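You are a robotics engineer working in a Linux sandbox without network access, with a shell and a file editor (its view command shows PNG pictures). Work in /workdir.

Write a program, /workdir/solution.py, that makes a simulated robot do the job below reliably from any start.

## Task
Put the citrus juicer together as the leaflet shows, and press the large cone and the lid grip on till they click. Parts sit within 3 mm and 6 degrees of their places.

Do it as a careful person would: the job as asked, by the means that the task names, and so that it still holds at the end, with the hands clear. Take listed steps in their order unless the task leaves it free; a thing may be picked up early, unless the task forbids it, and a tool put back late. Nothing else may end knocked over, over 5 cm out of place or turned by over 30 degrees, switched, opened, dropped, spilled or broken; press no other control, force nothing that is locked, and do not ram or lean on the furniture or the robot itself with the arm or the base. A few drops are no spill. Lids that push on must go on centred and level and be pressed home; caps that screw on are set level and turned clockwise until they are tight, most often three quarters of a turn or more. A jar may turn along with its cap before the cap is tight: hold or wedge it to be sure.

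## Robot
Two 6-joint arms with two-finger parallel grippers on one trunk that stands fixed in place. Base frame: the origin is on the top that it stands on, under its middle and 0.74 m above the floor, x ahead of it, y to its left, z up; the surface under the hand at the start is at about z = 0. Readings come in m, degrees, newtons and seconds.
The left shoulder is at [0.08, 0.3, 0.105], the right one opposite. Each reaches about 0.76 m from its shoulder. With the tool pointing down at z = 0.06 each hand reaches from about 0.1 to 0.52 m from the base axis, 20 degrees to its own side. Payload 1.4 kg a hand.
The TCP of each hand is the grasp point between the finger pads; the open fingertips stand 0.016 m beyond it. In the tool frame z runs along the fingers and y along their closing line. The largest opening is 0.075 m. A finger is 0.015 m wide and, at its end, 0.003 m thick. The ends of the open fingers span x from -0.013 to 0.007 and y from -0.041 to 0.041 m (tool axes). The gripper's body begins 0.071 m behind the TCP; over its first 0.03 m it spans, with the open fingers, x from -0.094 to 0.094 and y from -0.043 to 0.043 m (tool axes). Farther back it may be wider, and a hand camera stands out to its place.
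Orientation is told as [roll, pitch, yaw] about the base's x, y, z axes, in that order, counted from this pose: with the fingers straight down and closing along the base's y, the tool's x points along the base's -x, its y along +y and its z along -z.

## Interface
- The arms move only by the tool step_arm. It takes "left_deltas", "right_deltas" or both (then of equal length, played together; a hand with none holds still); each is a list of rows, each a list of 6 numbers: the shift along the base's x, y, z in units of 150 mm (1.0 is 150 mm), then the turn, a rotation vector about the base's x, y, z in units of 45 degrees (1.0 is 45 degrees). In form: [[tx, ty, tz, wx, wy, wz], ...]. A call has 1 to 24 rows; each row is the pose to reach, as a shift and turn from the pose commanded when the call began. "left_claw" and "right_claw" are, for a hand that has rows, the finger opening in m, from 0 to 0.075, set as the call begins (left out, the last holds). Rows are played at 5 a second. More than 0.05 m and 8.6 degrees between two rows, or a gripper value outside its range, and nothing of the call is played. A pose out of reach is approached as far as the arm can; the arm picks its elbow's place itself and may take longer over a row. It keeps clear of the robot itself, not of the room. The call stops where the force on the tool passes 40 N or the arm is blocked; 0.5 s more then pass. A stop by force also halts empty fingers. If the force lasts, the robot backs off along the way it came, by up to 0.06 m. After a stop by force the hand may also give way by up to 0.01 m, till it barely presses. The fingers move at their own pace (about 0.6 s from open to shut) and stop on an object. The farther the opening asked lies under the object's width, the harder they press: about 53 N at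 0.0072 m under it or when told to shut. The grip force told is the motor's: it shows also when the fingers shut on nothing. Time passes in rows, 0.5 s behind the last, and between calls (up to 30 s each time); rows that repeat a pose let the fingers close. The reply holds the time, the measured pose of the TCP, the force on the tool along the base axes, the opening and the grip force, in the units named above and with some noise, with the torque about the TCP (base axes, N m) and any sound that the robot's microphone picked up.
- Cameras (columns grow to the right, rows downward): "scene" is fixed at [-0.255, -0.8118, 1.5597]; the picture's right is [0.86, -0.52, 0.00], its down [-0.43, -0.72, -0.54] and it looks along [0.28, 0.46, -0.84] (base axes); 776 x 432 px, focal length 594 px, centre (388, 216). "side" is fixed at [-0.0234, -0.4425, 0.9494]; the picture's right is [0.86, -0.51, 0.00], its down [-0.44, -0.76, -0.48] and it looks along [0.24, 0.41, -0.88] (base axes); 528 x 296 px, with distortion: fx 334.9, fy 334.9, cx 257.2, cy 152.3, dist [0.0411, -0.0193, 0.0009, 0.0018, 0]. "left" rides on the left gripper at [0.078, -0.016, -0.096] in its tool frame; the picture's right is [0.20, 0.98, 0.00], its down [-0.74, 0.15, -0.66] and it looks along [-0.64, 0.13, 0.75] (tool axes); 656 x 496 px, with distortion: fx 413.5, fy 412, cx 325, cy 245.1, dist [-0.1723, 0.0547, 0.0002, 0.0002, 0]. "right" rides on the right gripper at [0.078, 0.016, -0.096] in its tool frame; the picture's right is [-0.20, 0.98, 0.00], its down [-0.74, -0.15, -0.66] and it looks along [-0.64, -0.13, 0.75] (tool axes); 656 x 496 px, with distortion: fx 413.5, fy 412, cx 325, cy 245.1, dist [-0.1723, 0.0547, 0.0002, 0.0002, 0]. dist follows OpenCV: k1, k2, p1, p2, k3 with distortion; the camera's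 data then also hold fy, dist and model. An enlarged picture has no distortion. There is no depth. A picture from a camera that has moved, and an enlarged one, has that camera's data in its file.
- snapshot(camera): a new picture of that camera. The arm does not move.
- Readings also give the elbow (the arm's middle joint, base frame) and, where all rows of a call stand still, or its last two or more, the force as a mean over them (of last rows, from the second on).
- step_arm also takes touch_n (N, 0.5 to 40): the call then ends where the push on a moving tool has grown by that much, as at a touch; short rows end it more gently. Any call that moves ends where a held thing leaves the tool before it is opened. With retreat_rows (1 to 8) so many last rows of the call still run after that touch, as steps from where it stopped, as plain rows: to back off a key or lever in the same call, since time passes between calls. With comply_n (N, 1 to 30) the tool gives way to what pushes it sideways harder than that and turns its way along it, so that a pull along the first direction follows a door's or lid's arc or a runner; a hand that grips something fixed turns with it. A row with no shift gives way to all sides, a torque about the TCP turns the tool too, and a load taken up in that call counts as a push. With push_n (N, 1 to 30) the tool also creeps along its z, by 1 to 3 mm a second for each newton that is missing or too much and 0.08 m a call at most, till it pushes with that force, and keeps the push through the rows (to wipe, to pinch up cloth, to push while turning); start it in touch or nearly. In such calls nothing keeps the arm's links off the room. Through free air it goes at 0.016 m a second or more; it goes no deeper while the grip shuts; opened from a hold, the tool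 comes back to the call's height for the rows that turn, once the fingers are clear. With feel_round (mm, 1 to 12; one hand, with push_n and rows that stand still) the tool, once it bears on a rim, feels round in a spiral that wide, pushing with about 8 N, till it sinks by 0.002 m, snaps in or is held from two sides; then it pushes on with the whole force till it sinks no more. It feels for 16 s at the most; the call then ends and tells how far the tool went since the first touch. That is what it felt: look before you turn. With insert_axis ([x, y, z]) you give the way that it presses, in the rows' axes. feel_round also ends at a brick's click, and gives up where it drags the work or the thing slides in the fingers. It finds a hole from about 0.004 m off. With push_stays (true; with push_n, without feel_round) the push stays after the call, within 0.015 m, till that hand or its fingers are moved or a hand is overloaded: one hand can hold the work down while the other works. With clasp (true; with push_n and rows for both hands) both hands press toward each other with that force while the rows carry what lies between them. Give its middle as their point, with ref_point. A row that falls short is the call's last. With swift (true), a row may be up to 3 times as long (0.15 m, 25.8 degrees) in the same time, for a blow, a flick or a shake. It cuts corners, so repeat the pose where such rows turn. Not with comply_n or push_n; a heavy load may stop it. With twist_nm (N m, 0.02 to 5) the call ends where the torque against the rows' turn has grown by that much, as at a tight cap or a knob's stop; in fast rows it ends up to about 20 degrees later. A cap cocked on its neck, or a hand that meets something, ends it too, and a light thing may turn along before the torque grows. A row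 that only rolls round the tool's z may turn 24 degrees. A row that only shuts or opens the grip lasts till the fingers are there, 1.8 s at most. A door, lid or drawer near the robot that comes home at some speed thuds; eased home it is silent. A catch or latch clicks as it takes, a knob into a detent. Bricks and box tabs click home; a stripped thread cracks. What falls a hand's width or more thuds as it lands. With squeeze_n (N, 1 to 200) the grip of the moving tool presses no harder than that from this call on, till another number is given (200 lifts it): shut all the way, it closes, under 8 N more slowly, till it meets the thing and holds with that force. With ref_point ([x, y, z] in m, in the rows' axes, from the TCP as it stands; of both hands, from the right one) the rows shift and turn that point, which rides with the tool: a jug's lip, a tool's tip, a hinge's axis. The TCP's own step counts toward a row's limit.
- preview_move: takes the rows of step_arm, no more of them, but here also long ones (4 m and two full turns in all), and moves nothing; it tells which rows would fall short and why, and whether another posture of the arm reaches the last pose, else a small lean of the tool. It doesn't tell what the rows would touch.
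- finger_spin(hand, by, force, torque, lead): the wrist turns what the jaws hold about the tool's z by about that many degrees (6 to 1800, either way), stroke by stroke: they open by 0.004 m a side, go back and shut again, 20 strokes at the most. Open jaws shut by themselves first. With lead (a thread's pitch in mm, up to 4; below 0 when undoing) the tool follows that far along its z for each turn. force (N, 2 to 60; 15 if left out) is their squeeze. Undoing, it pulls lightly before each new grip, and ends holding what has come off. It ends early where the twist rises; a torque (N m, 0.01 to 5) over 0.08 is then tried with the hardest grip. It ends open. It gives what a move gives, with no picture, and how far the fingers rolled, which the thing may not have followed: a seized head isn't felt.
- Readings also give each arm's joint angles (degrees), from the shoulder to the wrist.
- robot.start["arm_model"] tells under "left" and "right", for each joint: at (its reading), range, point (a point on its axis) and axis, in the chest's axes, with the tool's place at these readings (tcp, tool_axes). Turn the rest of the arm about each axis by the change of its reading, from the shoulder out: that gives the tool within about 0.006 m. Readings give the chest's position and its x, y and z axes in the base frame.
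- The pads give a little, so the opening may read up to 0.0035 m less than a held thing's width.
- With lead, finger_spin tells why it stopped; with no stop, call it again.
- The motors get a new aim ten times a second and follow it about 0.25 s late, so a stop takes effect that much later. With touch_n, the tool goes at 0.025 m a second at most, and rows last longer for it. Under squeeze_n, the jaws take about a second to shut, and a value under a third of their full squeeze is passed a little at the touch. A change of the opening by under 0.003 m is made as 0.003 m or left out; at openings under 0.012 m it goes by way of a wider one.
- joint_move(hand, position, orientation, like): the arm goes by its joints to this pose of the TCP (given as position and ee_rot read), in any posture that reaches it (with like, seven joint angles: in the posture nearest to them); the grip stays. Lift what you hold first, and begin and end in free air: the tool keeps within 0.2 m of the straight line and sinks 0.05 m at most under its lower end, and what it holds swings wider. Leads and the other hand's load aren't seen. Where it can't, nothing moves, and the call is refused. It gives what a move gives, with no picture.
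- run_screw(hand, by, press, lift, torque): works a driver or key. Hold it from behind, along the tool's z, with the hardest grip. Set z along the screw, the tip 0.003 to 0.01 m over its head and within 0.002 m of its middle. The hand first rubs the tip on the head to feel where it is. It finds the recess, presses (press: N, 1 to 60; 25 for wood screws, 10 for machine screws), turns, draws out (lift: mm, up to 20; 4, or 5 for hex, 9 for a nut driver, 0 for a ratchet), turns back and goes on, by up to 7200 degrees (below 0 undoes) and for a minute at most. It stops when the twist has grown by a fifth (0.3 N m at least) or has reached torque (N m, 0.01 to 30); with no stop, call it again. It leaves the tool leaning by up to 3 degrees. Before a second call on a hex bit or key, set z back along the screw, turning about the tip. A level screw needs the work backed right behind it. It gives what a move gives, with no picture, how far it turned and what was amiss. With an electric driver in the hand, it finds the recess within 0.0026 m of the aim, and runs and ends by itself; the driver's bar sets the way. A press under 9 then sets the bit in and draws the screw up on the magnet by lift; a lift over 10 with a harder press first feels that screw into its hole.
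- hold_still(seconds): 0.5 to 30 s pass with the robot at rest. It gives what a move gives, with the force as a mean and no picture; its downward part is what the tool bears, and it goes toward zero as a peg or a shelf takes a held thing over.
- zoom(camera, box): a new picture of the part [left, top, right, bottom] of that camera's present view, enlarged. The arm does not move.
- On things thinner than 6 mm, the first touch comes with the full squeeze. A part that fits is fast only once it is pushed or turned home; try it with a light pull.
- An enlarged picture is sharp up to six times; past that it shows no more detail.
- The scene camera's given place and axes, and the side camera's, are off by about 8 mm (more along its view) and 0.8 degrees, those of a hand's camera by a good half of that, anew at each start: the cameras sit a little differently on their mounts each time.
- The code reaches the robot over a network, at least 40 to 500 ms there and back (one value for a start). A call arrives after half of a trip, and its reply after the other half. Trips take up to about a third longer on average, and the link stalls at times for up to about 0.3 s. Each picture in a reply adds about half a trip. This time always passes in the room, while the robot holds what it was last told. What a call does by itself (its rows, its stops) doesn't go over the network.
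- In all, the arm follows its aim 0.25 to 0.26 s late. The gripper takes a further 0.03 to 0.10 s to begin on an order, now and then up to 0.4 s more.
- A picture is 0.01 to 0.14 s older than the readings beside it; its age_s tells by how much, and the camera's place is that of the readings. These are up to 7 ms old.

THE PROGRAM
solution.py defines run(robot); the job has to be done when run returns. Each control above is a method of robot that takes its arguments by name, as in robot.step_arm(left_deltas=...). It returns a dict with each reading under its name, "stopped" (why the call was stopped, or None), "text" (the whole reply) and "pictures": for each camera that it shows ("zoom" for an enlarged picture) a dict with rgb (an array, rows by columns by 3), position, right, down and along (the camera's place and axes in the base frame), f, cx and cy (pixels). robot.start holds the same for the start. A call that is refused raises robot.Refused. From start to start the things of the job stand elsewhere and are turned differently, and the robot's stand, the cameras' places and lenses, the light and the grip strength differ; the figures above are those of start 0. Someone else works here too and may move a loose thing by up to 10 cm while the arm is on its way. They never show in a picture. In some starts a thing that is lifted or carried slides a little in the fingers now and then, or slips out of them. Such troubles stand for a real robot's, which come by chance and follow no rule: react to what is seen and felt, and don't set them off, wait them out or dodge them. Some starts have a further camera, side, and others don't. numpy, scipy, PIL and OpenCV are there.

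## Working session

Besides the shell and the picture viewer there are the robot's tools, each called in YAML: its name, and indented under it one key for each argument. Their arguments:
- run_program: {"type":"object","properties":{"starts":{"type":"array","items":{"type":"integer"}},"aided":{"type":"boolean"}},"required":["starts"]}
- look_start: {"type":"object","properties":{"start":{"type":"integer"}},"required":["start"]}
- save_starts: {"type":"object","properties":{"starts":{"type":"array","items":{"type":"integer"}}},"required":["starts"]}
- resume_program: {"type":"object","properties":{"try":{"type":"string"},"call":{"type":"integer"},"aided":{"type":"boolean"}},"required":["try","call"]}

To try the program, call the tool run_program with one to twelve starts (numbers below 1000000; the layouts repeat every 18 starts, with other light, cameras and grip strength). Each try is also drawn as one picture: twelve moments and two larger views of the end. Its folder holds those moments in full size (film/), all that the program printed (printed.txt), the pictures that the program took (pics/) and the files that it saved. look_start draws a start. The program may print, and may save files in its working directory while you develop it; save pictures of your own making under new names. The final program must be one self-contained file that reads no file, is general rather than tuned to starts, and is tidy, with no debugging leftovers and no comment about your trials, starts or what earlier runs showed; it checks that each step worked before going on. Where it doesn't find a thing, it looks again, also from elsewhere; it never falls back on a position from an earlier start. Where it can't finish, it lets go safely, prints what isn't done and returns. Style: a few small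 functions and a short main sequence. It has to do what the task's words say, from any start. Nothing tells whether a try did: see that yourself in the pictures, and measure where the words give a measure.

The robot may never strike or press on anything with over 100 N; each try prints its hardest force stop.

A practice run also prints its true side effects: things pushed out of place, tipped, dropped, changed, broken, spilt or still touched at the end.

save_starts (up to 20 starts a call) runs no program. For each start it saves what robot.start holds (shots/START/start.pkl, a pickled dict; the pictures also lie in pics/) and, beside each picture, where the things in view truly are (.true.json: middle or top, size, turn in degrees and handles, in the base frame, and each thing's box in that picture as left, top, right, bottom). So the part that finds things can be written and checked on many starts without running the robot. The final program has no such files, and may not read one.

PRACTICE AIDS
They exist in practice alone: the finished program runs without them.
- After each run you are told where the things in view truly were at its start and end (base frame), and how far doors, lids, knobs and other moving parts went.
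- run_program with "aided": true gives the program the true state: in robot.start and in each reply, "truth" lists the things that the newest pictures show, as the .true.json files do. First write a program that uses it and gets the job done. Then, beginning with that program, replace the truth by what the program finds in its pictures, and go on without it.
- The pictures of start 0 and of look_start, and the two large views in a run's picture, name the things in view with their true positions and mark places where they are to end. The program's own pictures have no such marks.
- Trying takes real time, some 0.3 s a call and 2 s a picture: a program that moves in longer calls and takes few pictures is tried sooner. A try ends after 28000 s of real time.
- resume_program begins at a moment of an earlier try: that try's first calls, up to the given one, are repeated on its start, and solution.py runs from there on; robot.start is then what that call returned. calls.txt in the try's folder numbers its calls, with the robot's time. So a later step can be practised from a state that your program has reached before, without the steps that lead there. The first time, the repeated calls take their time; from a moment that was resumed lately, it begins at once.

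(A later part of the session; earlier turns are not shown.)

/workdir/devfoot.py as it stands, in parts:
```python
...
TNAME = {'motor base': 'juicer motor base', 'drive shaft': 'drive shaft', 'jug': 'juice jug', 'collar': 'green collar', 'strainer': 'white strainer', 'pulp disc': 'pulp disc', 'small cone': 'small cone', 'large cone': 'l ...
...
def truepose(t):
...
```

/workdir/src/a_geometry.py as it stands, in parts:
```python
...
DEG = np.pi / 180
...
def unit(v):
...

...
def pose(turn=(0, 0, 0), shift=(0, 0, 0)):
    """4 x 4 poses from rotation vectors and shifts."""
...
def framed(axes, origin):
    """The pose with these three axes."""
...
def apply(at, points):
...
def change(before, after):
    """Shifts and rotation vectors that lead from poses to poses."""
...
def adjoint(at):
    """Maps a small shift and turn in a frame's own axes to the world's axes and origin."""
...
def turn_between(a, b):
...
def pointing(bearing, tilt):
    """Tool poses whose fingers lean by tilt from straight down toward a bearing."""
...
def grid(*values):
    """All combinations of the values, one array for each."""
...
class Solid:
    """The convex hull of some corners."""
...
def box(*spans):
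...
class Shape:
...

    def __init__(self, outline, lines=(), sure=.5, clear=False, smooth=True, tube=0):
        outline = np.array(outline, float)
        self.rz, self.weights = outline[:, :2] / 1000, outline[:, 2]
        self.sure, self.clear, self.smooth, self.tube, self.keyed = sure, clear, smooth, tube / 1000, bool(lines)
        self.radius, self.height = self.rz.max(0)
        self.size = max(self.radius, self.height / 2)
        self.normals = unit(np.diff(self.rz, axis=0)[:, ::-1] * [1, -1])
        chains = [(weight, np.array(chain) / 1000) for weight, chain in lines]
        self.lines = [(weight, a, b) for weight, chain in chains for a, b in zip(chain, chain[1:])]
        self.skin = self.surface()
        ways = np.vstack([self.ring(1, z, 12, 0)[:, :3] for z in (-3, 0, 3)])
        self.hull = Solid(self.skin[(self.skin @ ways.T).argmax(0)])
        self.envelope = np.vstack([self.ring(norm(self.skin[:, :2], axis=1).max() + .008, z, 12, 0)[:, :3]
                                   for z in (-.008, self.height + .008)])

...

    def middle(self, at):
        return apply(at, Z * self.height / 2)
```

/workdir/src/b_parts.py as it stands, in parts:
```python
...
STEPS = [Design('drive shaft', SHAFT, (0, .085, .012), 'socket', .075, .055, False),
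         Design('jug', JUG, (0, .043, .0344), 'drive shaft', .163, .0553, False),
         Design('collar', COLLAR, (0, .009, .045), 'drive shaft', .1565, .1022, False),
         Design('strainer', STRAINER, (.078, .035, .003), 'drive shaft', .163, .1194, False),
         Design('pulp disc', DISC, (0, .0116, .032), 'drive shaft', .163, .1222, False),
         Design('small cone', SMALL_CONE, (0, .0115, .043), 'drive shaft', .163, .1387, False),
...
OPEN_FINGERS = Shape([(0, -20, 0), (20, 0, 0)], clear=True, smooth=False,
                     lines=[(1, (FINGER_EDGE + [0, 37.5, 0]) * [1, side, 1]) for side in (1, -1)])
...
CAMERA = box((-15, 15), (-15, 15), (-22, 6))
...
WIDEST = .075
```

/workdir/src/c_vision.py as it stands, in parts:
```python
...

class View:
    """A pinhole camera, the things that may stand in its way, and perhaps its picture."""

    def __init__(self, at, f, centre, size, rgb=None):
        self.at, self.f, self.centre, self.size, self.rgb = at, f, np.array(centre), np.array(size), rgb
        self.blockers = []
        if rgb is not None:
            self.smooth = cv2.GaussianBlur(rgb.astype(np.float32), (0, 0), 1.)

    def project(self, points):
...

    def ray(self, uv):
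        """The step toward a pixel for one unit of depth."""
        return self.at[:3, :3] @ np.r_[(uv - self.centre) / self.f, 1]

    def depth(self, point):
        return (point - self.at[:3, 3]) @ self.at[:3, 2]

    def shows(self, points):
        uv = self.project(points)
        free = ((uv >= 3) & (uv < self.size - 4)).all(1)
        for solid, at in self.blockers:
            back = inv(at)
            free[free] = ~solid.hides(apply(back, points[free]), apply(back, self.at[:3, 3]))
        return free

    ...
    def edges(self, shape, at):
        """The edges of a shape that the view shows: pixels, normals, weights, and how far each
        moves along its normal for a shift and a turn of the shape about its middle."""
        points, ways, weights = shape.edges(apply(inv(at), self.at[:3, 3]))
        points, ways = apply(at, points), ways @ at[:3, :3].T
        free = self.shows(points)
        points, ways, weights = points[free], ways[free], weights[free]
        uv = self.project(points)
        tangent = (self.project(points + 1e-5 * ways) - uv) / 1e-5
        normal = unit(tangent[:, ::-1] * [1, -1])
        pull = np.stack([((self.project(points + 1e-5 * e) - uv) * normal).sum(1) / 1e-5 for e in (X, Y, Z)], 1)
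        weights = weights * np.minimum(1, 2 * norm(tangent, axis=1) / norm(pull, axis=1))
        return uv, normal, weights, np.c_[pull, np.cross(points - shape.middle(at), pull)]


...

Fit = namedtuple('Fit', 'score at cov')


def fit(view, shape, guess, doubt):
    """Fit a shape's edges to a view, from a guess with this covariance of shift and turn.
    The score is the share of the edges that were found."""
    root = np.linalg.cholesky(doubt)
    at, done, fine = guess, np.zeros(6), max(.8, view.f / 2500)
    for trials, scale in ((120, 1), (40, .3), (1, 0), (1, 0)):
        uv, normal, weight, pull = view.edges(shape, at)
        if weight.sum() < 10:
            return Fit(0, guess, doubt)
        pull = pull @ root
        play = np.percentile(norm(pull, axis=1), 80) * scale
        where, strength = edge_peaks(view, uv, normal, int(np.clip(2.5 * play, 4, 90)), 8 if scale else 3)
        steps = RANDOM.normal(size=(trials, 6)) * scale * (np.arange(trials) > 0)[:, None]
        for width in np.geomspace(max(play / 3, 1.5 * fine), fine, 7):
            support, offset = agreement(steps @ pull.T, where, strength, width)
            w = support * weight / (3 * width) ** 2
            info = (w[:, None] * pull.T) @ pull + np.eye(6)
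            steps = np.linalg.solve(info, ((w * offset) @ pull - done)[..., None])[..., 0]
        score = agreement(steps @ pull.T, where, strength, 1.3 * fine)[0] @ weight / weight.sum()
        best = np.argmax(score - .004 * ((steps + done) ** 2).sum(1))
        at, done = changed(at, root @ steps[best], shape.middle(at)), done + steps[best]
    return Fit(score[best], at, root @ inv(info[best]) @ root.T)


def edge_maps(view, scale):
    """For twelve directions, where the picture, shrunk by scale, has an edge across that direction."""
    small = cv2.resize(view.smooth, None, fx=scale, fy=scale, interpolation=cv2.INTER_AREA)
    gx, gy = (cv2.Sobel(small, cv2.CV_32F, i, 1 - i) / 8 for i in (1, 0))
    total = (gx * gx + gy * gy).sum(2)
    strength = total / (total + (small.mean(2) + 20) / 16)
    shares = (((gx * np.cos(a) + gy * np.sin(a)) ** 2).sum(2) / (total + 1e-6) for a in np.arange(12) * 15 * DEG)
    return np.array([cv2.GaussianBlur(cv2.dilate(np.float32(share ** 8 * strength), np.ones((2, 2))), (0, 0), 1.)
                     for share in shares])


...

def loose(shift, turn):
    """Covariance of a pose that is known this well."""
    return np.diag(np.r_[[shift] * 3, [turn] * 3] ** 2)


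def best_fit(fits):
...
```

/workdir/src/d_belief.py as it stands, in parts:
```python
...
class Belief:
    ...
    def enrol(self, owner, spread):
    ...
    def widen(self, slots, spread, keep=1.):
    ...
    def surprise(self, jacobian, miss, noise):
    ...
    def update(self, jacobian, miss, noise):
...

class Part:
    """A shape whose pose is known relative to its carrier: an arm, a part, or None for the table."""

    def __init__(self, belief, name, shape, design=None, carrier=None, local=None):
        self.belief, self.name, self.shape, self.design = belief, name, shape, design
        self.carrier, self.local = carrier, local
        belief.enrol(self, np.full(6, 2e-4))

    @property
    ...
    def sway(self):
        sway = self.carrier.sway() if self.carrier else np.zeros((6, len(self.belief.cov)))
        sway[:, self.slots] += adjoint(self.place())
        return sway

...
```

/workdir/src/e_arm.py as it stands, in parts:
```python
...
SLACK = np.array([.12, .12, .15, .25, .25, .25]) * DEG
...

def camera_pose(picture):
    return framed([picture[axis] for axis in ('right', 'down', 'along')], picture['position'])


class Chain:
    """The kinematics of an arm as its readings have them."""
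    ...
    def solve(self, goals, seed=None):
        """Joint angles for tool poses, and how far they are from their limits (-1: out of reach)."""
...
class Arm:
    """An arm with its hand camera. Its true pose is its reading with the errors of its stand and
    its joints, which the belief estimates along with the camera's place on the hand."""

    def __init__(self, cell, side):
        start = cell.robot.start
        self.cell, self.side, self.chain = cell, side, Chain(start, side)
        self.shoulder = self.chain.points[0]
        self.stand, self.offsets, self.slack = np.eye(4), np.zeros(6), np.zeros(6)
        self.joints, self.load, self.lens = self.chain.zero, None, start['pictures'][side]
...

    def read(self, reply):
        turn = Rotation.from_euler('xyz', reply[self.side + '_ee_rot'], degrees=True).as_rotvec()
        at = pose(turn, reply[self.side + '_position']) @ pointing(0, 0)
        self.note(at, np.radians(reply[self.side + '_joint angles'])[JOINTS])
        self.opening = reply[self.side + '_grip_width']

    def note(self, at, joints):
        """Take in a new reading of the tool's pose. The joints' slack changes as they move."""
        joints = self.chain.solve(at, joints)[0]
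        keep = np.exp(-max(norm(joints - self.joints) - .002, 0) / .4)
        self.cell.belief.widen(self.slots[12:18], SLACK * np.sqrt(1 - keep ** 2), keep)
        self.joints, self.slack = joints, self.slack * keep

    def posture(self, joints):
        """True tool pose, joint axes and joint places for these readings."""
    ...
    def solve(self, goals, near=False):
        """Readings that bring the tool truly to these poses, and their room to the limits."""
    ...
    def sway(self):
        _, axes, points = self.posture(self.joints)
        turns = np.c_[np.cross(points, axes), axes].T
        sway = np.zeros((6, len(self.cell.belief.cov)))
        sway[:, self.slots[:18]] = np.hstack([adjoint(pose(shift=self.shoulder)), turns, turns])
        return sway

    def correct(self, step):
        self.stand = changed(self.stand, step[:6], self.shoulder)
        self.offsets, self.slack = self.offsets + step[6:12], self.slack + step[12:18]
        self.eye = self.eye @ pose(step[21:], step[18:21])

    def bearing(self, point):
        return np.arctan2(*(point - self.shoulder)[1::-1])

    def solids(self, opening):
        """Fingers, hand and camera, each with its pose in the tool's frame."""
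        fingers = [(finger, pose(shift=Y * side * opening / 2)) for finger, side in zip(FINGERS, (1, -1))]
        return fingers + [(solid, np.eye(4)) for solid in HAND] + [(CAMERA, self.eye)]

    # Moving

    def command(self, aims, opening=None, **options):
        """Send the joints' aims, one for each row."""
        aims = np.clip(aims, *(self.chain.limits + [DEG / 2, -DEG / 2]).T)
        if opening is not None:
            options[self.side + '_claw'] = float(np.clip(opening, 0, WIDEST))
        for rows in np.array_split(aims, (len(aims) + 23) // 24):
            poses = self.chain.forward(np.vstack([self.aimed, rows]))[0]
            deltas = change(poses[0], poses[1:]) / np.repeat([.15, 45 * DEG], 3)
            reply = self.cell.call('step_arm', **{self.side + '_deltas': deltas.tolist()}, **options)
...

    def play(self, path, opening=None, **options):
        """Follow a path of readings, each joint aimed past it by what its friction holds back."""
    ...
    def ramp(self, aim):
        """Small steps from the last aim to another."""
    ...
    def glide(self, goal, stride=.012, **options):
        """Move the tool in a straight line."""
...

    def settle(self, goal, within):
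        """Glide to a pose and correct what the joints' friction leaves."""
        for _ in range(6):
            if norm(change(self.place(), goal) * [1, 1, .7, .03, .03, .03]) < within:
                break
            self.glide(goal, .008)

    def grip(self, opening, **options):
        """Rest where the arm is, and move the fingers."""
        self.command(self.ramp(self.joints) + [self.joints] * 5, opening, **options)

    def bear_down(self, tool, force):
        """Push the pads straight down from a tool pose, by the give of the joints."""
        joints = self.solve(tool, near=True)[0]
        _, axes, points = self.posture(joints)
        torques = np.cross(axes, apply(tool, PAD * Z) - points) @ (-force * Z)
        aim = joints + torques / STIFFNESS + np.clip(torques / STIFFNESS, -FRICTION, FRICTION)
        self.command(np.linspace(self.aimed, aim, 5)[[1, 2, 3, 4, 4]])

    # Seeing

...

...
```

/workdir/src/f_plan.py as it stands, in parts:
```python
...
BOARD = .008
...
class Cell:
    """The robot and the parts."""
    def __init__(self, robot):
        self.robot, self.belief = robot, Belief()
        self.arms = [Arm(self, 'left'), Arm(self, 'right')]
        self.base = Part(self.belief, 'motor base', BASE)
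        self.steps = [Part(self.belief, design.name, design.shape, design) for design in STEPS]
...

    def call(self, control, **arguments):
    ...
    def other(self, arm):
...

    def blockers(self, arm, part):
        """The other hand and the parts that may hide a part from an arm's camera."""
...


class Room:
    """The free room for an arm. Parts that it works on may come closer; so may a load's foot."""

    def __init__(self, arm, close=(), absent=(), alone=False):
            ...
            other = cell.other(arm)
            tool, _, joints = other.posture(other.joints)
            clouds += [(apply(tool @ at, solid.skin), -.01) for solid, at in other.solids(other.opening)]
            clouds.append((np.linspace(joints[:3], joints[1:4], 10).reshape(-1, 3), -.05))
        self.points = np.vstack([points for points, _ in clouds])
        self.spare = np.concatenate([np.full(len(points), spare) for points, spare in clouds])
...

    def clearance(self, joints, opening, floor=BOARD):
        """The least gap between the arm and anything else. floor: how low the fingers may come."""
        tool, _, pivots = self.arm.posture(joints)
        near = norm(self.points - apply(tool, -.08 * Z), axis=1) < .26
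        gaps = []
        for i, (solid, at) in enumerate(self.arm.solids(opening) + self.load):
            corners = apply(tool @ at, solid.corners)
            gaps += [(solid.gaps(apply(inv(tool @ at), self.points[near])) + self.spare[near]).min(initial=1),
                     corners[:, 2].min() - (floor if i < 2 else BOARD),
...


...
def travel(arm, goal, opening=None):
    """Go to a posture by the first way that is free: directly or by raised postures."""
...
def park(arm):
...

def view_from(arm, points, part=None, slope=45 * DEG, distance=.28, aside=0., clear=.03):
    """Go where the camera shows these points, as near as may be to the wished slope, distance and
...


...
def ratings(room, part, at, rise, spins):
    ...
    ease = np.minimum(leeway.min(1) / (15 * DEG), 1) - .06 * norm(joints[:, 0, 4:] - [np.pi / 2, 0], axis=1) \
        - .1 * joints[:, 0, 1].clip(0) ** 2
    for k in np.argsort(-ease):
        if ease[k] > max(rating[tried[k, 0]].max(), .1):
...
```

View /workdir/runs/014_start18/film/11_16s.png

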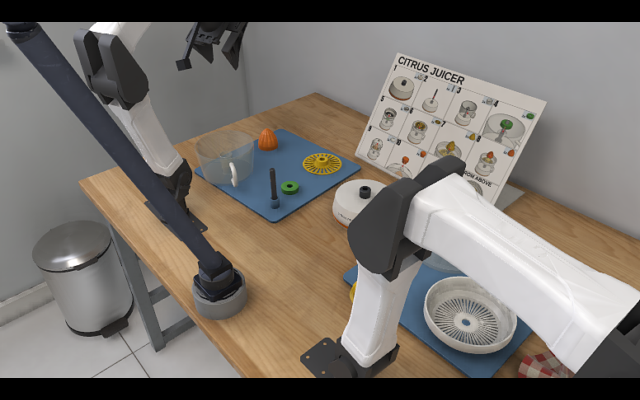

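```bash
cd /workdir && cp -r src src_old1 && python - <<'E'
p='src/c_vision.py'; s=open(p).read()
s=s.replace('''class View:
''','''Edges = namedtuple('Edges', 'points uv normal weight pull')
Fit = namedtuple('Fit', 'score at cov')


class View:
''',1)
s=s.replace('''Fit = namedtuple('Fit', 'score at cov')


def fit(''','''def fit(''')
s=s.replace("        self.blockers = []\n","        self.blockers, self.maps = [], {}\n")
s=s.replace('''        """The edges of a shape that the view shows: pixels, normals, weights, and how far each
        moves along its normal for a shift and a turn of the shape about its middle."""''','''        """The edges of a shape that the view shows. pull: how far each moves along its normal
        for a shift and a turn of the shape about its middle."""''')
s=s.replace("        return uv, normal, weights, np.c_[pull, np.cross(points - shape.middle(at), pull)]\n",
'''        return Edges(points, uv, normal, weights, np.c_[pull, np.cross(points - shape.middle(at), pull)])

    def edge_maps(self, scale):
        """For twelve directions, where the picture, shrunk by scale, has an edge across that direction."""
        if scale not in self.maps:
            small = cv2.resize(self.smooth, None, fx=scale, fy=scale, interpolation=cv2.INTER_AREA)
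            gx, gy = (cv2.Sobel(small, cv2.CV_32F, i, 1 - i) / 8 for i in (1, 0))
            total = (gx * gx + gy * gy).sum(2)
            strength = total / (total + (small.mean(2) + 20) / 16)
            shares = [((gx * np.cos(a) + gy * np.sin(a)) ** 2).sum(2) / (total + 1e-6) for a in np.arange(12) * 15 * DEG]
            self.maps[scale] = np.pad([cv2.GaussianBlur(np.float32(share ** 8 * strength), (0, 0), 1.)
                                       for share in shares], ((0, 0), (1, 1), (1, 1)), constant_values=.05)
        return self.maps[scale]

    def matches(self, shape, at, shifts):
        """Roughly how well the shape's edges match the picture at each shift from a pose."""
        edges, depth = self.edges(shape, at), self.depth(shape.middle(at))
        if edges.weight.sum() < 10 or depth < .05:
            return np.zeros(len(shifts))
        scale = min(1., 2 ** (np.round(2 * np.log2(depth / (self.f * shape.grain))) / 2))
        maps, every = self.edge_maps(scale), slice(None, None, len(edges.uv) // 120 + 1)
        uv = (self.project(edges.points[every] + shifts[:, None]) + .5) * scale + 1
        u, v = np.clip(uv, 0, np.array(maps.shape[:0:-1]) - 1).astype(int).transpose(2, 0, 1)
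        way = np.round(np.arctan2(*edges.normal[every].T[::-1]) / (15 * DEG)).astype(int) % 12
        return maps[way, v, u] @ edges.weight[every] / edges.weight[every].sum()

    def tinted(self, shape, points):
        """How near the picture's colour at these points is to the shape's, from 0 to 1."""
        if shape.tint is None:
            return np.ones(points.shape[:-1])
        levels = np.log(self.sample(self.project(points)) + 8)
        return np.exp(-.5 * (((levels[..., :2] - levels[..., 1:] - shape.tint[0]) / shape.tint[1]) ** 2).sum(-1) ** 2)
''')
s=s.replace("        uv, normal, weight, pull = view.edges(shape, at)\n","        _, uv, normal, weight, pull = view.edges(shape, at)\n")
a=s.index("def edge_maps(view"); b=s.index("def loose(")
s=s[:a]+'''def peaks(scores, places, apart, count):
    """The indices of the best scores whose places lie well apart."""
    scores, found = scores.copy(), []
    while len(found) < count and scores.max() > 0:
        found.append(scores.argmax())
        scores[norm(places - places[found[-1]], axis=1) < apart] = 0
    return found


def likely_shifts(view, shape, guess, reach):
    """Three poses, shifted across the view by up to reach, at which the shape's edges match best."""
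    steps = np.arange(-reach, reach, 1.2 * shape.grain)
    shifts = np.column_stack(grid(steps, steps)) @ view.at[:3, :2].T
    return [pose(shift=shifts[i]) @ guess for i in peaks(view.matches(shape, guess, shifts), shifts, .008, 3)]


'''+s[b:]
open(p,'w').write(s)

p='src/a_geometry.py'; s=open(p).read()
s=s.replace("sure=.5, clear=False, smooth=True, tube=0):","sure=.5, clear=False, smooth=True, tube=0, tint=None):")
s=s.replace("""        self.size = max(self.radius, self.height / 2)
""","""        self.size, self.tint = max(self.radius, self.height / 2), tint
        self.grain = np.clip(self.radius / 16, .0015, .003)
""")
s=s.replace('''    def middle(self, at):
        return apply(at, Z * self.height / 2)
''','''    def middle(self, at):
        return apply(at, Z * self.height / 2)

    def sample(self, at):
        """Some sixty points of its skin."""
        return apply(at, self.skin[::len(self.skin) // 60 + 1])

    def resting(self, tilt, bearing=0.):
        """The pose in which it lies on the table, tilted toward a bearing, with its middle over the origin."""
        at = pose(Z * bearing) @ pose(Y * tilt)
        return pose(shift=-np.r_[self.middle(at)[:2], apply(at, self.skin)[:, 2].min()]) @ at

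    def tilts(self):
        """The tilts other than upright at which it can lie."""
        hull = ConvexHull(np.vstack([self.rz, self.rz * [-1, 1]]))
        centre, found = np.array([0, self.skin[:, 2].mean()]), []
        for (a, b), (nr, nz, _) in zip(hull.points[hull.simplices], hull.equations):
            if nr > -1e-6 and nz > -.99 and -.1 < (centre - a) @ (b - a) / norm(b - a) ** 2 < 1.1 and norm(b - a) > .009:
                found.append(np.arctan2(abs(nr), -nz))
        return found
''')
open(p,'w').write(s)

open('src/d_belief.py','w').write(open('src_old1/d_belief.py').read().split('class Part:')[0]+'''class Placed:
    """Something whose pose is known relative to its carrier: an arm, a part, or None for the table."""

    def __init__(self, belief, spread, carrier=None, local=None):
        self.belief, self.carrier, self.local = belief, carrier, local
        belief.enrol(self, spread)

    def place(self):
        return self.carrier.place() @ self.local if self.carrier else self.local

    def sway(self):
        sway = self.carrier.sway() if self.carrier else np.zeros((6, len(self.belief.cov)))
        sway[:, self.slots] += adjoint(self.place())
        return sway

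    def correct(self, step):
        if self.local is not None:
            self.local = self.local @ pose(step[3:], step[:3])

    def put(self, at):
        self.local = inv(self.carrier.place()) @ at if self.carrier else at


class Part(Placed):
    """A shape, and what is known of its pose."""

    def __init__(self, belief, name, shape, design=None, carrier=None, local=None):
        super().__init__(belief, np.full(6, 2e-4), carrier, local)
        self.name, self.shape, self.design = name, shape, design

    @property
    def known(self):
        return self.local is not None and (not isinstance(self.carrier, Part) or self.carrier.known)

    def middle(self):
        return self.shape.middle(self.place())

    def sample(self):
        return self.shape.sample(self.place())

    def forget(self):
        self.carrier = self.local = None

    def unsettle(self, shift, turn, keep=1.):
        self.belief.widen(self.slots, [shift] * 3 + [turn] * 3, keep)

    def hand_to(self, carrier):
        """From now on it moves with another carrier."""
        at, before = self.place(), self.sway()
        self.carrier = carrier
        self.put(at)
        transfer = np.eye(len(self.belief.cov))
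        transfer[self.slots] += adjoint(inv(at)) @ (before - self.sway())
        self.belief.cov = transfer @ self.belief.cov @ transfer.T

    def lies_at(self, height, give, level=None):
        """Tell the belief how high its lowest point is, within give, and that it is upright within level."""
        at = self.place()
        jacobian = (adjoint(pose(shift=-at[:3, 3])) @ self.sway())[2:5]
        miss = np.r_[height - apply(at, self.shape.skin)[:, 2].min(), turn_between(at[:3, 2], Z)[:2]]
        self.belief.update(jacobian, miss, np.diag([give, level or 99, level or 99]) ** 2)


def camera_pose(picture):
    return framed([picture[axis] for axis in ('right', 'down', 'along')], picture['position'])


class Eye(Placed):
    """A camera, on an arm or fixed in the room."""

    def __init__(self, cell, name, arm=None):
        super().__init__(cell.belief, np.array([.008, .008, .012, .014, .014, .014]) * (.57 if arm else 1), arm)
        self.cell, self.name, self.lens = cell, name, cell.robot.start['pictures'][name]
        self.size = np.array(self.lens['rgb'].shape[1::-1])
        self.put(camera_pose(self.lens))
        self.as_read = self.local

    def picture(self, points=None):
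        """A picture without distortion, enlarged to these points."""
        low, high = np.zeros(2), self.size
        if points is not None:
            local = apply(inv(self.place()), points)
            ray = np.clip(local[:, :2] / np.maximum(local[:, 2:], .01), -1, 1)
            r2, (k1, k2) = (ray ** 2).sum(1, keepdims=True), self.lens.get('dist', (0, 0))[:2]
            uv = ray * (1 + k1 * r2 + k2 * r2 ** 2) * self.lens['f'] + [self.lens['cx'], self.lens['cy']]
            half = self.size / 2 * np.clip((np.ptp(uv, axis=0) / self.size).max(), 1 / 6, 1)
            centre = np.clip((uv.min(0) + uv.max(0)) / 2, half, self.size - half)
            low, high = centre - half, centre + half
        shot = self.cell.call('zoom', camera=self.name, box=[int(v) for v in (*low, *high)])['pictures']['zoom']
        if self.carrier:
            self.carrier.note(camera_pose(shot) @ inv(self.as_read), self.carrier.joints)
        return View(self.place(), shot['f'], (shot['cx'] - .5, shot['cy'] - .5), shot['rgb'].shape[1::-1], shot['rgb'])

    def aim(self, view, part):
        """Bring a view's pose and blockers up to date for a look at a part."""
        view.at, view.blockers = self.place(), self.cell.blockers(self, part)

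    def jacobian(self, part):
        """How the errors shift and turn a part as this camera sees it."""
        return adjoint(pose(shift=-part.middle())) @ (part.sway() - self.sway())

    def doubt(self, part):
        jacobian = self.jacobian(part)
        return jacobian @ self.belief.cov @ jacobian.T

    def surround(self, part, margin):
        """Points around all the room that a part may take up."""
        margin += 2.5 * np.sqrt(np.diag(self.doubt(part))[:3].max())
        ways = np.vstack([np.eye(3), -np.eye(3)]) * margin
        return (apply(part.place(), part.shape.hull.corners)[:, None] + ways).reshape(-1, 3)

    def look(self, *parts, reach=0.):
        """Measure parts in one close picture, seeking them within reach of where they are expected.
        Tells whether it shows the last of them."""
        view = self.picture(np.vstack([self.surround(part, .004 + reach / 2) for part in parts]))
        return [self.measure(view, part, reach) for part in parts][-1]

    def measure(self, view, part, reach=0.):
        self.aim(view, part)
        shape, guess, doubt = part.shape, part.place(), 3 * self.doubt(part) + loose(.001, DEG)
        spread = np.sqrt(np.diag(doubt)[:3].max())
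        found = fit(view, shape, guess, doubt)
        if spread > .008 or (reach and found.score < shape.sure + .15):
            guesses = likely_shifts(view, shape, guess, min(max(reach, 1.5 * spread), .1))
            found = best_fit([found] + [fit(view, shape, at, view.along(shape, at, .006, spread)) for at in guesses])
        return self.absorb(part, found)

    def absorb(self, part, found):
        """Let a fit correct the belief, if it is good enough to be the part."""
        if found.score < part.shape.sure:
            return False
        middle = part.shape.middle(found.at)
        miss = np.r_[middle - part.middle(), change(part.place(), found.at)[3:]]
        ray = middle - self.place()[:3, 3]
        noise = found.cov + loose(2.5e-4, .4 * DEG) + block_diag(np.outer(ray, ray) * .007 ** 2, np.zeros((3, 3)))
        if not part.shape.keyed:
            noise[3:, 3:] += np.outer(found.at[:3, 2], found.at[:3, 2])
        if self.belief.surprise(self.jacobian(part), miss, noise) > 20:
            part.unsettle(norm(miss[:3]), norm(miss[3:]))
        self.belief.update(self.jacobian(part), miss, noise)
        return True

    def find_turn(self, part, period):
        """Find how a part is turned about its axis."""
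        view = self.picture(apply(part.place(), part.shape.envelope))
        self.aim(view, part)
        doubt, axis = 3 * self.doubt(part) + loose(.001, DEG), part.place()[:3, 2]
        doubt[3:, 3:] += np.outer(axis, axis) * (5 * DEG) ** 2
        found = best_fit(fit(view, part.shape, part.place() @ pose(Z * turn), doubt)
                         for turn in np.arange(0, period, 10 * DEG))
        if found.score >= part.shape.sure:
            part.local = part.local @ pose(Z * change(np.eye(4), inv(part.place()) @ found.at)[5])
            self.belief.widen(part.slots[5:], .2, 0)
        return self.absorb(part, found)


''')
p='src/c_vision.py'; s=open(p).read()
s=s.replace('''    def shows(self, points):''','''    def along(self, shape, at, across, deep):
        """Covariance of a pose that is known within across, but within deep along the line of sight."""
        ray = unit(shape.middle(at) - self.at[:3, 3])
        return loose(across, 6 * DEG) + block_diag(np.outer(ray, ray) * deep ** 2, np.zeros((3, 3)))

    def shows(self, points):''')
s=s.replace('''    def ray(self, uv):
        """The step toward a pixel for one unit of depth."""
        return self.at[:3, :3] @ np.r_[(uv - self.centre) / self.f, 1]

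''','')
open(p,'w').write(s)

p='src/e_arm.py'; s=open(p).read()
s=s.replace('''def camera_pose(picture):
    return framed([picture[axis] for axis in ('right', 'down', 'along')], picture['position'])


''','')
s=s[:s.index("    # Seeing")].rstrip()+'\n\n\n'
s=s.replace("    # Moving\n\n","")
a=s.index('    """An arm with its hand camera.'); b=s.index("    def read(self")
s=s[:a]+'''    """An arm. Its true pose is its reading with the errors of its stand and of its joints."""

    def __init__(self, cell, side):
        self.cell, self.side, self.chain = cell, side, Chain(cell.robot.start, side)
        self.shoulder, self.joints, self.load = self.chain.points[0], self.chain.zero, None
        self.stand, self.offsets, self.slack = np.eye(4), np.zeros(6), np.zeros(6)
        cell.belief.enrol(self, np.r_[[.004] * 3, [.01] * 3, [.012] * 3, [.04] * 3, SLACK])
        self.read(cell.robot.start)
        self.aimed, self.eye = self.joints, Eye(cell, side, self)
        self.fingers = Part(cell.belief, 'fingers', OPEN_FINGERS, carrier=self, local=np.eye(4))

'''+s[b:]
s=s.replace("self.slots[12:18]","self.slots[12:]").replace("self.slots[:18]","self.slots").replace("step[12:18]\n        self.eye = self.eye @ pose(step[21:], step[18:21])","step[12:]")
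s=s.replace("[(CAMERA, self.eye)]","[(CAMERA, self.eye.local)]")
s=s.replace('''    def command(self''','''    def body(self):
        """The solids of the hand and the links, each with its pose."""
        tool, _, pivots = self.posture(self.joints)
        links = [Solid(np.vstack([a + LINK.corners, b + LINK.corners])) for a, b in zip(pivots, pivots[1:4])]
        return [(solid, tool @ at) for solid, at in self.solids(self.opening)] + [(link, np.eye(4)) for link in links]

    def command(self''')
a=s.index("    def settle(self"); b=s.index("    def grip(self")
s=s[:a]+'''    def settle(self, goal, within):
        """Glide to a pose, and take out what friction leaves across by the two finest joints."""
        for _ in range(7):
            tool, axes, points = self.posture(self.joints)
            miss = change(tool, goal)
            if norm(miss[:2]) > .004 or abs(miss[2]) > 2 * within or norm(miss[3:]) > 1.5 * DEG:
                self.glide(goal, .008)
            elif norm(miss[:2]) > within:
                pull = np.cross(axes, tool[:3, 3] - points)[:, :2] * np.c_[[.4, 0, 0, 1, .3, 0]]
                step = pull @ np.linalg.solve(pull.T @ pull + .0002 * np.eye(2), miss[:2]) * [.4, 0, 0, 1, .3, 0]
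                self.play(self.joints + np.outer([.5, 1], step))
            else:
                break

    def relax(self):
        self.command(self.ramp(self.joints) + [self.joints])

'''+s[b:]
open(p,'w').write(s)

p='src/b_parts.py'; s=open(p).read()
s=s.replace("POST = ","LINK = box((-32, 32), (-32, 32), (-32, 32))\nPOST = ")
open(p,'w').write(s)

p='src/f_plan.py'; s=open(p).read()
s=s.replace("""        self.arms = [Arm(self, 'left'), Arm(self, 'right')]
""","""        self.arms, self.scene = [Arm(self, 'left'), Arm(self, 'right')], Eye(self, 'scene')
""")
a=s.index("    def blockers(self"); b=s.index("class Room")
s=s[:a]+'''    def blockers(self, eye, part, own=True):
        """The arms and parts that may hide a part from a camera."""
        if part and part.shape is OPEN_FINGERS:
            return []
        arms = [solid for arm in self.arms for solid in arm.body()[:3 * own if arm.eye is eye else None]]
        return arms + [(p.shape, p.place()) for p in [self.base, *self.steps, self.holder]
                       if p.known and p is not part and not p.shape.clear
                       and not (part is self.socket and p is self.base)]


'''+s[b:]
s=s.replace("""            tool, _, joints = other.posture(other.joints)
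            clouds += [(apply(tool @ at, solid.skin), -.01) for solid, at in other.solids(other.opening)]
            clouds.append((np.linspace(joints[:3], joints[1:4], 10).reshape(-1, 3), -.05))
""","""            clouds += [(apply(at, solid.skin), -.015) for solid, at in other.body()]
""")
s=s.replace("""        near = norm(self.points - apply(tool, -.08 * Z), axis=1) < .26
        gaps = []
""","""        near = norm(self.points - apply(tool, -.08 * Z), axis=1) < .26
        own = np.vstack([np.linspace(pivots[0] * [1, 1, 0], pivots[0] + .05 * Z, 6), np.linspace(*pivots[1:3], 10)])
        points, spare = np.vstack([self.points[near], own]), np.r_[self.spare[near], [-.046] * 6, [-.038] * 10]
        gaps = []
""")
s=s.replace("(solid.gaps(apply(inv(tool @ at), self.points[near])) + self.spare[near]).min(initial=1),","(solid.gaps(apply(inv(tool @ at), points)) + spare).min(),")
a=s.index("def view_from("); b=s.index("LEANS = ")
s=s[:a]+'''def viewpoint(arm, points, part=None, slope=45 * DEG, distance=.28, aside=0., clear=.03, alone=False):
    """The posture from which the camera best shows these points, near the wished slope, distance
    and bearing of its look, and how far it falls short of that."""
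    target, room, eye = points.mean(0), Room(arm, alone=alone), arm.eye
    sight = unit(eye.local[:3, 2] - .33 * eye.local[:3, 1])
    turn, tilt, length = grid(np.arange(-60, 61, 15) * DEG, np.arange(-20, 66, 10) * DEG,
                              distance * np.array([.65, .8, 1, 1.2, 1.45, 1.75]))
    tools = pointing(arm.bearing(target) + turn, tilt)
    tools[:, :3, 3] = target - (tools[:, :3, :3] @ (eye.local[:3, 3] + np.outer(length, sight))[..., None])[..., 0]
    joints, leeway = arm.solve(tools)
    cost = abs(np.arcsin(-tools[:, 2, :3] @ sight) - slope) + abs(np.log(length / distance)) + .5 * abs(turn - aside)
    blockers, best, best_cost = arm.cell.blockers(eye, part, own=False), None, np.inf
    for i in np.argsort(cost):
        if cost[i] < best_cost and leeway[i] > 5 * DEG and room.clearance(joints[i], WIDEST, .05) > clear:
            view = View(tools[i] @ eye.local, .87 * eye.lens['f'], eye.size / 2, eye.size)
            view.blockers = [(solid, tools[i] @ at) for solid, at in arm.solids(WIDEST)[:3]] + blockers
            total = cost[i] + 2 * (1 - view.shows(points).mean())
            if total < best_cost:
                best, best_cost = joints[i], total
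    return best_cost, best


def view_from(arm, points, part=None, **wishes):
    """Go where the camera shows these points. Tells whether there is such a place."""
    joints = viewpoint(arm, points, part, **wishes)[1]
    if joints is not None:
        travel(arm, joints, WIDEST)
    return joints is not None


def inspect(cell, part, **wishes):
    """Bring the hand camera that can see a part best to it, and return that camera."""
    arm = min(cell.arms, key=lambda arm: viewpoint(arm, part.sample(), part, alone=True, **wishes)[0])
    park(cell.other(arm))
    view_from(arm, part.sample(), part, **wishes)
    return arm.eye


'''+s[b:]
s=s.replace("""        - .1 * joints[:, 0, 1].clip(0) ** 2
""","""        - .1 * joints[:, 0, 1].clip(0) ** 2 - .35 * np.arccos(-tools[tuple(tried.T)][:, 2, 2]) ** 2
""")
open(p,'w').write(s)
E
cat > src/g_search.py <<'E'
# ---------------------------------------------------------------- finding the parts

TILE = np.column_stack(grid(np.arange(-.05, .05, .003), np.arange(-.05, .05, .003), [0]))
TABLE = np.column_stack(grid(np.arange(.1, .61, .1), np.arange(-.6, .71, .1), [BOARD / 2]))


def rests(shape, fallen):
    """The poses in which a shape may be lying."""
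    if not fallen:
        return [np.eye(4)]
    return [shape.resting(tilt, bearing) for tilt in [0] + shape.tilts()
            for bearing in np.arange(0, 360 if .1 < tilt < 3 else 1, 20) * DEG]


def sightings(cell, view, part, fallen):
    """The poses on the table at which a part best matches a view."""
    shape, found = part.shape, []
    taken = [(p.middle()[:2], .8 * (p.shape.radius + shape.radius)) for p in [cell.base, *cell.steps] if p.known]
    for centre in TABLE[view.frames(TABLE + Z * shape.height / 2, .05)]:
        places = centre + TILE
        weight = view.tinted(shape, places[:, None] + Z * min(shape.radius, shape.height / 2))[:, 0]
        for middle, radius in taken:
            weight[norm(places[:, :2] - middle, axis=1) < radius] = 0
        places, weight = places[weight > .2], weight[weight > .2]
        for rest in rests(shape, fallen) * bool(len(places)):
            scores = view.matches(shape, pose(shift=places.mean(0)) @ rest, places - places.mean(0))
            found += [(scores[i], pose(shift=places[i]) @ rest) for i in peaks(scores, places, .012, 2)]
    return [at for _, at in sorted(found, key=lambda sighting: -sighting[0])[:8 if fallen else 4]]


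E
python - <<'E'
p='/workdir/src/c_vision.py'; s=open(p).read()
s=s.replace('''    def shows(self, points):
        uv = self.project(points)
        free = ((uv >= 3) & (uv < self.size - 4)).all(1)
''','''    def frames(self, points, margin=0.):
        """Which points lie within the picture, or within a margin of it."""
        slack = margin * self.f / np.maximum(self.depth(points), .1)[:, None]
        return (abs(self.project(points) - self.size / 2) < self.size / 2 - 4 + slack).all(1)

    def shows(self, points):
        free = self.frames(points)
''')
open(p,'w').write(s)
E
cat > t12.py <<'E'
# tint statistics + true-pose scores on scene zooms
import pickle,glob,sys,time
exec(''.join(open(f).read() for f in sorted(glob.glob('src/[a-g]_*.py'))))
exec(open('devfoot.py').read().split('def wrap')[0])
from u import mont,dots
np.set_printoptions(precision=2,suppress=True,linewidth=200)
def load(n):
    rec,st=pickle.load(open(f'runs/014_start{n}/rec.pkl','rb'))
    class R: start=st
    cell=Cell(R); T={}
    for a,q in zip(cell.arms,rec[0][2]): a.joints=q
    views=[]
    for p,t,q in rec:
        rgb=cv2.imdecode(np.frombuffer(p['rgb'],np.uint8),1); views.append(View(camera_pose(p),p['f'],(p['cx']-.5,p['cy']-.5),rgb.shape[1::-1],rgb))
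        for o in t or []: T[o['name']]=o
    for o in st['truth']: T.setdefault(o['name'],o)
    return cell,views,T
STARTS=(18,19,21,22,23,27,34,32,26,24)
if __name__=='__main__':
    for d in STEPS: print(d.name,np.degrees(d.shape.tilts()))
    res={}
    for n in STARTS:
        cell,views,T=load(n)
        for part in [cell.base,*cell.steps]:
            t=T[TNAME[part.name]]
            if t['tilt']>5: continue
            at=truepose(t)
            for v in views:
                cell.scene.aim(v,part)
                if v.shows(part.shape.sample(at)).mean()<.85: continue
                f=best_fit([fit(v,part.shape,g,loose(.005,4*DEG)) for g in likely_shifts(v,part.shape,at,.06)])
                P=part.shape.sample(f.at); P=part.shape.middle(f.at)+(P-part.shape.middle(f.at))*.8
                L=np.log(v.sample(v.project(P[None]))[0]+8)
                res.setdefault(part.name,[]).append((f.score,*np.median(L[:,:2]-L[:,1:],0),np.median(L[:,1]),norm(f.at[:3,3]-at[:3,3])*1e3))
    for k,r in res.items(): r=np.array(r); print(k,len(r),'score',np.sort(r[:,0])[[0,1,len(r)//2,-1]],'rg',np.percentile(r[:,1],[0,50,100]),'gb',np.percentile(r[:,2],[0,50,100]),'off',r[:,4].max().round())
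E
time python t12.py
```

```text
drive shaft [90.]
jug [180.    82.98]
collar [ 90. 180.]
strainer [180.]
pulp disc [180.]
small cone [111.21 118.64]
large cone [102.64 117.72]
lid [180.   153.78]
lid grip [ 90.    68.96 180.  ]
drive shaft 18 score [0.5  0.52 0.59 0.67] rg [-0.09  0.05  0.09] gb [-0.12  0.    0.03] off 26.0
jug 11 score [0.47 0.47 0.56 0.61] rg [-0.12 -0.02  0.02] gb [-0.09  0.01  0.09] off 29.0
collar 20 score [0.78 0.78 0.81 0.85] rg [-0.53 -0.47 -0.42] gb [0.61 0.65 0.71] off 27.0
pulp disc 18 score [0.76 0.8  0.86 0.89] rg [0.13 0.21 0.24] gb [0.95 1.07 1.29] off 28.0
large cone 8 score [0.68 0.69 0.82 0.92] rg [0.55 0.6  0.65] gb [0.83 0.86 0.96] off 31.0
motor base 16 score [0.72 0.72 0.78 0.83] rg [-0.04  0.05  0.06] gb [-0.01  0.04  0.1 ] off 24.0
lid 12 score [0.53 0.54 0.6  0.65] rg [-0.12 -0.04 -0.03] gb [-0.08 -0.03  0.04] off 22.0
strainer 2 score [0.76 0.77 0.77 0.77] rg [-0.02  0.02  0.05] gb [-0.    0.02  0.04] off 19.0
lid grip 4 score [0.62 0.76 0.76 0.79] rg [0.55 0.59 0.64] gb [0.72 0.9  0.94] off 20.0
small cone 8 score [0.6  0.62 0.73 0.77] rg [0.15 0.22 0.26] gb [1.16 1.26 1.32] off 25.0
real	0m33.466s
user	0m33.030s
sys	0m0.393s
```

```bash
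cd /workdir; ls; wc -l src/*.py src_old1/*.py devfoot.py; cat mk.sh
```

```text
cal.pkl
dev.py
devfoot.py
e1.py
e2.py
e3.py
e4.py
e5.py
finger.pkl
finger2.pkl
fr.py
fr2.py
kin.py
lg.sh
mk.sh
mont.py
pics
runs
shapes0.py
shots
show.py
solution.py
src
src_old1
start0
t1.py
t10.py
t11.py
t12.py
t2.py
t3.py
t4.py
t5.py
t6.py
t7.py
t8.py
t9.py
u.py
v
vis.py
x1.py
x2.py
x3.py
   222 src/a_geometry.py
    62 src/b_parts.py
   162 src/c_vision.py
   186 src/d_belief.py
   187 src/e_arm.py
   192 src/f_plan.py
    30 src/g_search.py
   182 src/h_job.py
   203 src_old1/a_geometry.py
    61 src_old1/b_parts.py
   146 src_old1/c_vision.py
    83 src_old1/d_belief.py
   275 src_old1/e_arm.py
   181 src_old1/f_plan.py
    57 src_old1/g_search.py
   182 src_old1/h_job.py
    87 devfoot.py
  2498 total
#!/bin/sh
# mk.sh [final]: build solution.py from src/
cd /workdir; cat src/[a-h]_*.py > solution.py; [ "$1" = final ] || cat devfoot.py $1 >> solution.py; python -m pyflakes solution.py 2>/dev/null | head; python -c "import ast;ast.parse(open('solution.py').read())"
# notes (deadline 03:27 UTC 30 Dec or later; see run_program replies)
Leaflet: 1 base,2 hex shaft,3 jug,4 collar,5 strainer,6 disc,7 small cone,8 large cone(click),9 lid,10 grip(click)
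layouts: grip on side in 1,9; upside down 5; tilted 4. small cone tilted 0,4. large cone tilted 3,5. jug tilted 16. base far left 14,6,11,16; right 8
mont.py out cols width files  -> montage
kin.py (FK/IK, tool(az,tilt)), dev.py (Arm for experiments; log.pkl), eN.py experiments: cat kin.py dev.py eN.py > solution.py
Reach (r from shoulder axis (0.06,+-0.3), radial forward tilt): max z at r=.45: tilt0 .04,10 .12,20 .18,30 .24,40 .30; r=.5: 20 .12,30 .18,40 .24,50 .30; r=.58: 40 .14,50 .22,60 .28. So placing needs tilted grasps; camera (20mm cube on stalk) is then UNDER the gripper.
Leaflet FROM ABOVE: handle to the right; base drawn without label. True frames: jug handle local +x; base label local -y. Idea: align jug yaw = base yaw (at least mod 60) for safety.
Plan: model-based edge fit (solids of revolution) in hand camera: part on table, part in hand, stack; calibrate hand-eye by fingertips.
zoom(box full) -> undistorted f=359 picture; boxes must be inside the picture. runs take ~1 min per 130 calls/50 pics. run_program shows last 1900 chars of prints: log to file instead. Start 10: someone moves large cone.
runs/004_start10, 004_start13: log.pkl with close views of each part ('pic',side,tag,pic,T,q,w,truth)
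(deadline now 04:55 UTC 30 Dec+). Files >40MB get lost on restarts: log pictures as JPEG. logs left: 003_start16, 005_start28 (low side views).
Design: watcher arm camera + holder camera both fit stack & held part; joint-space friction (deadband) compensation needed.
vis.py: Shape/View/fit (edge fit, works; 0.05 s). u.py helpers (pics(run), mont, dots). shapes0.py initial outlines. t1.py overlay test.
FK(arm_model) == readings within rounding. Joint deadband (cmd-q after move, deg): j1 .35, j2 .9, j3 .9, j4 .7, j5 .85, j6 .65; creeps with time. Read camera pose off by 4-6 deg.
```

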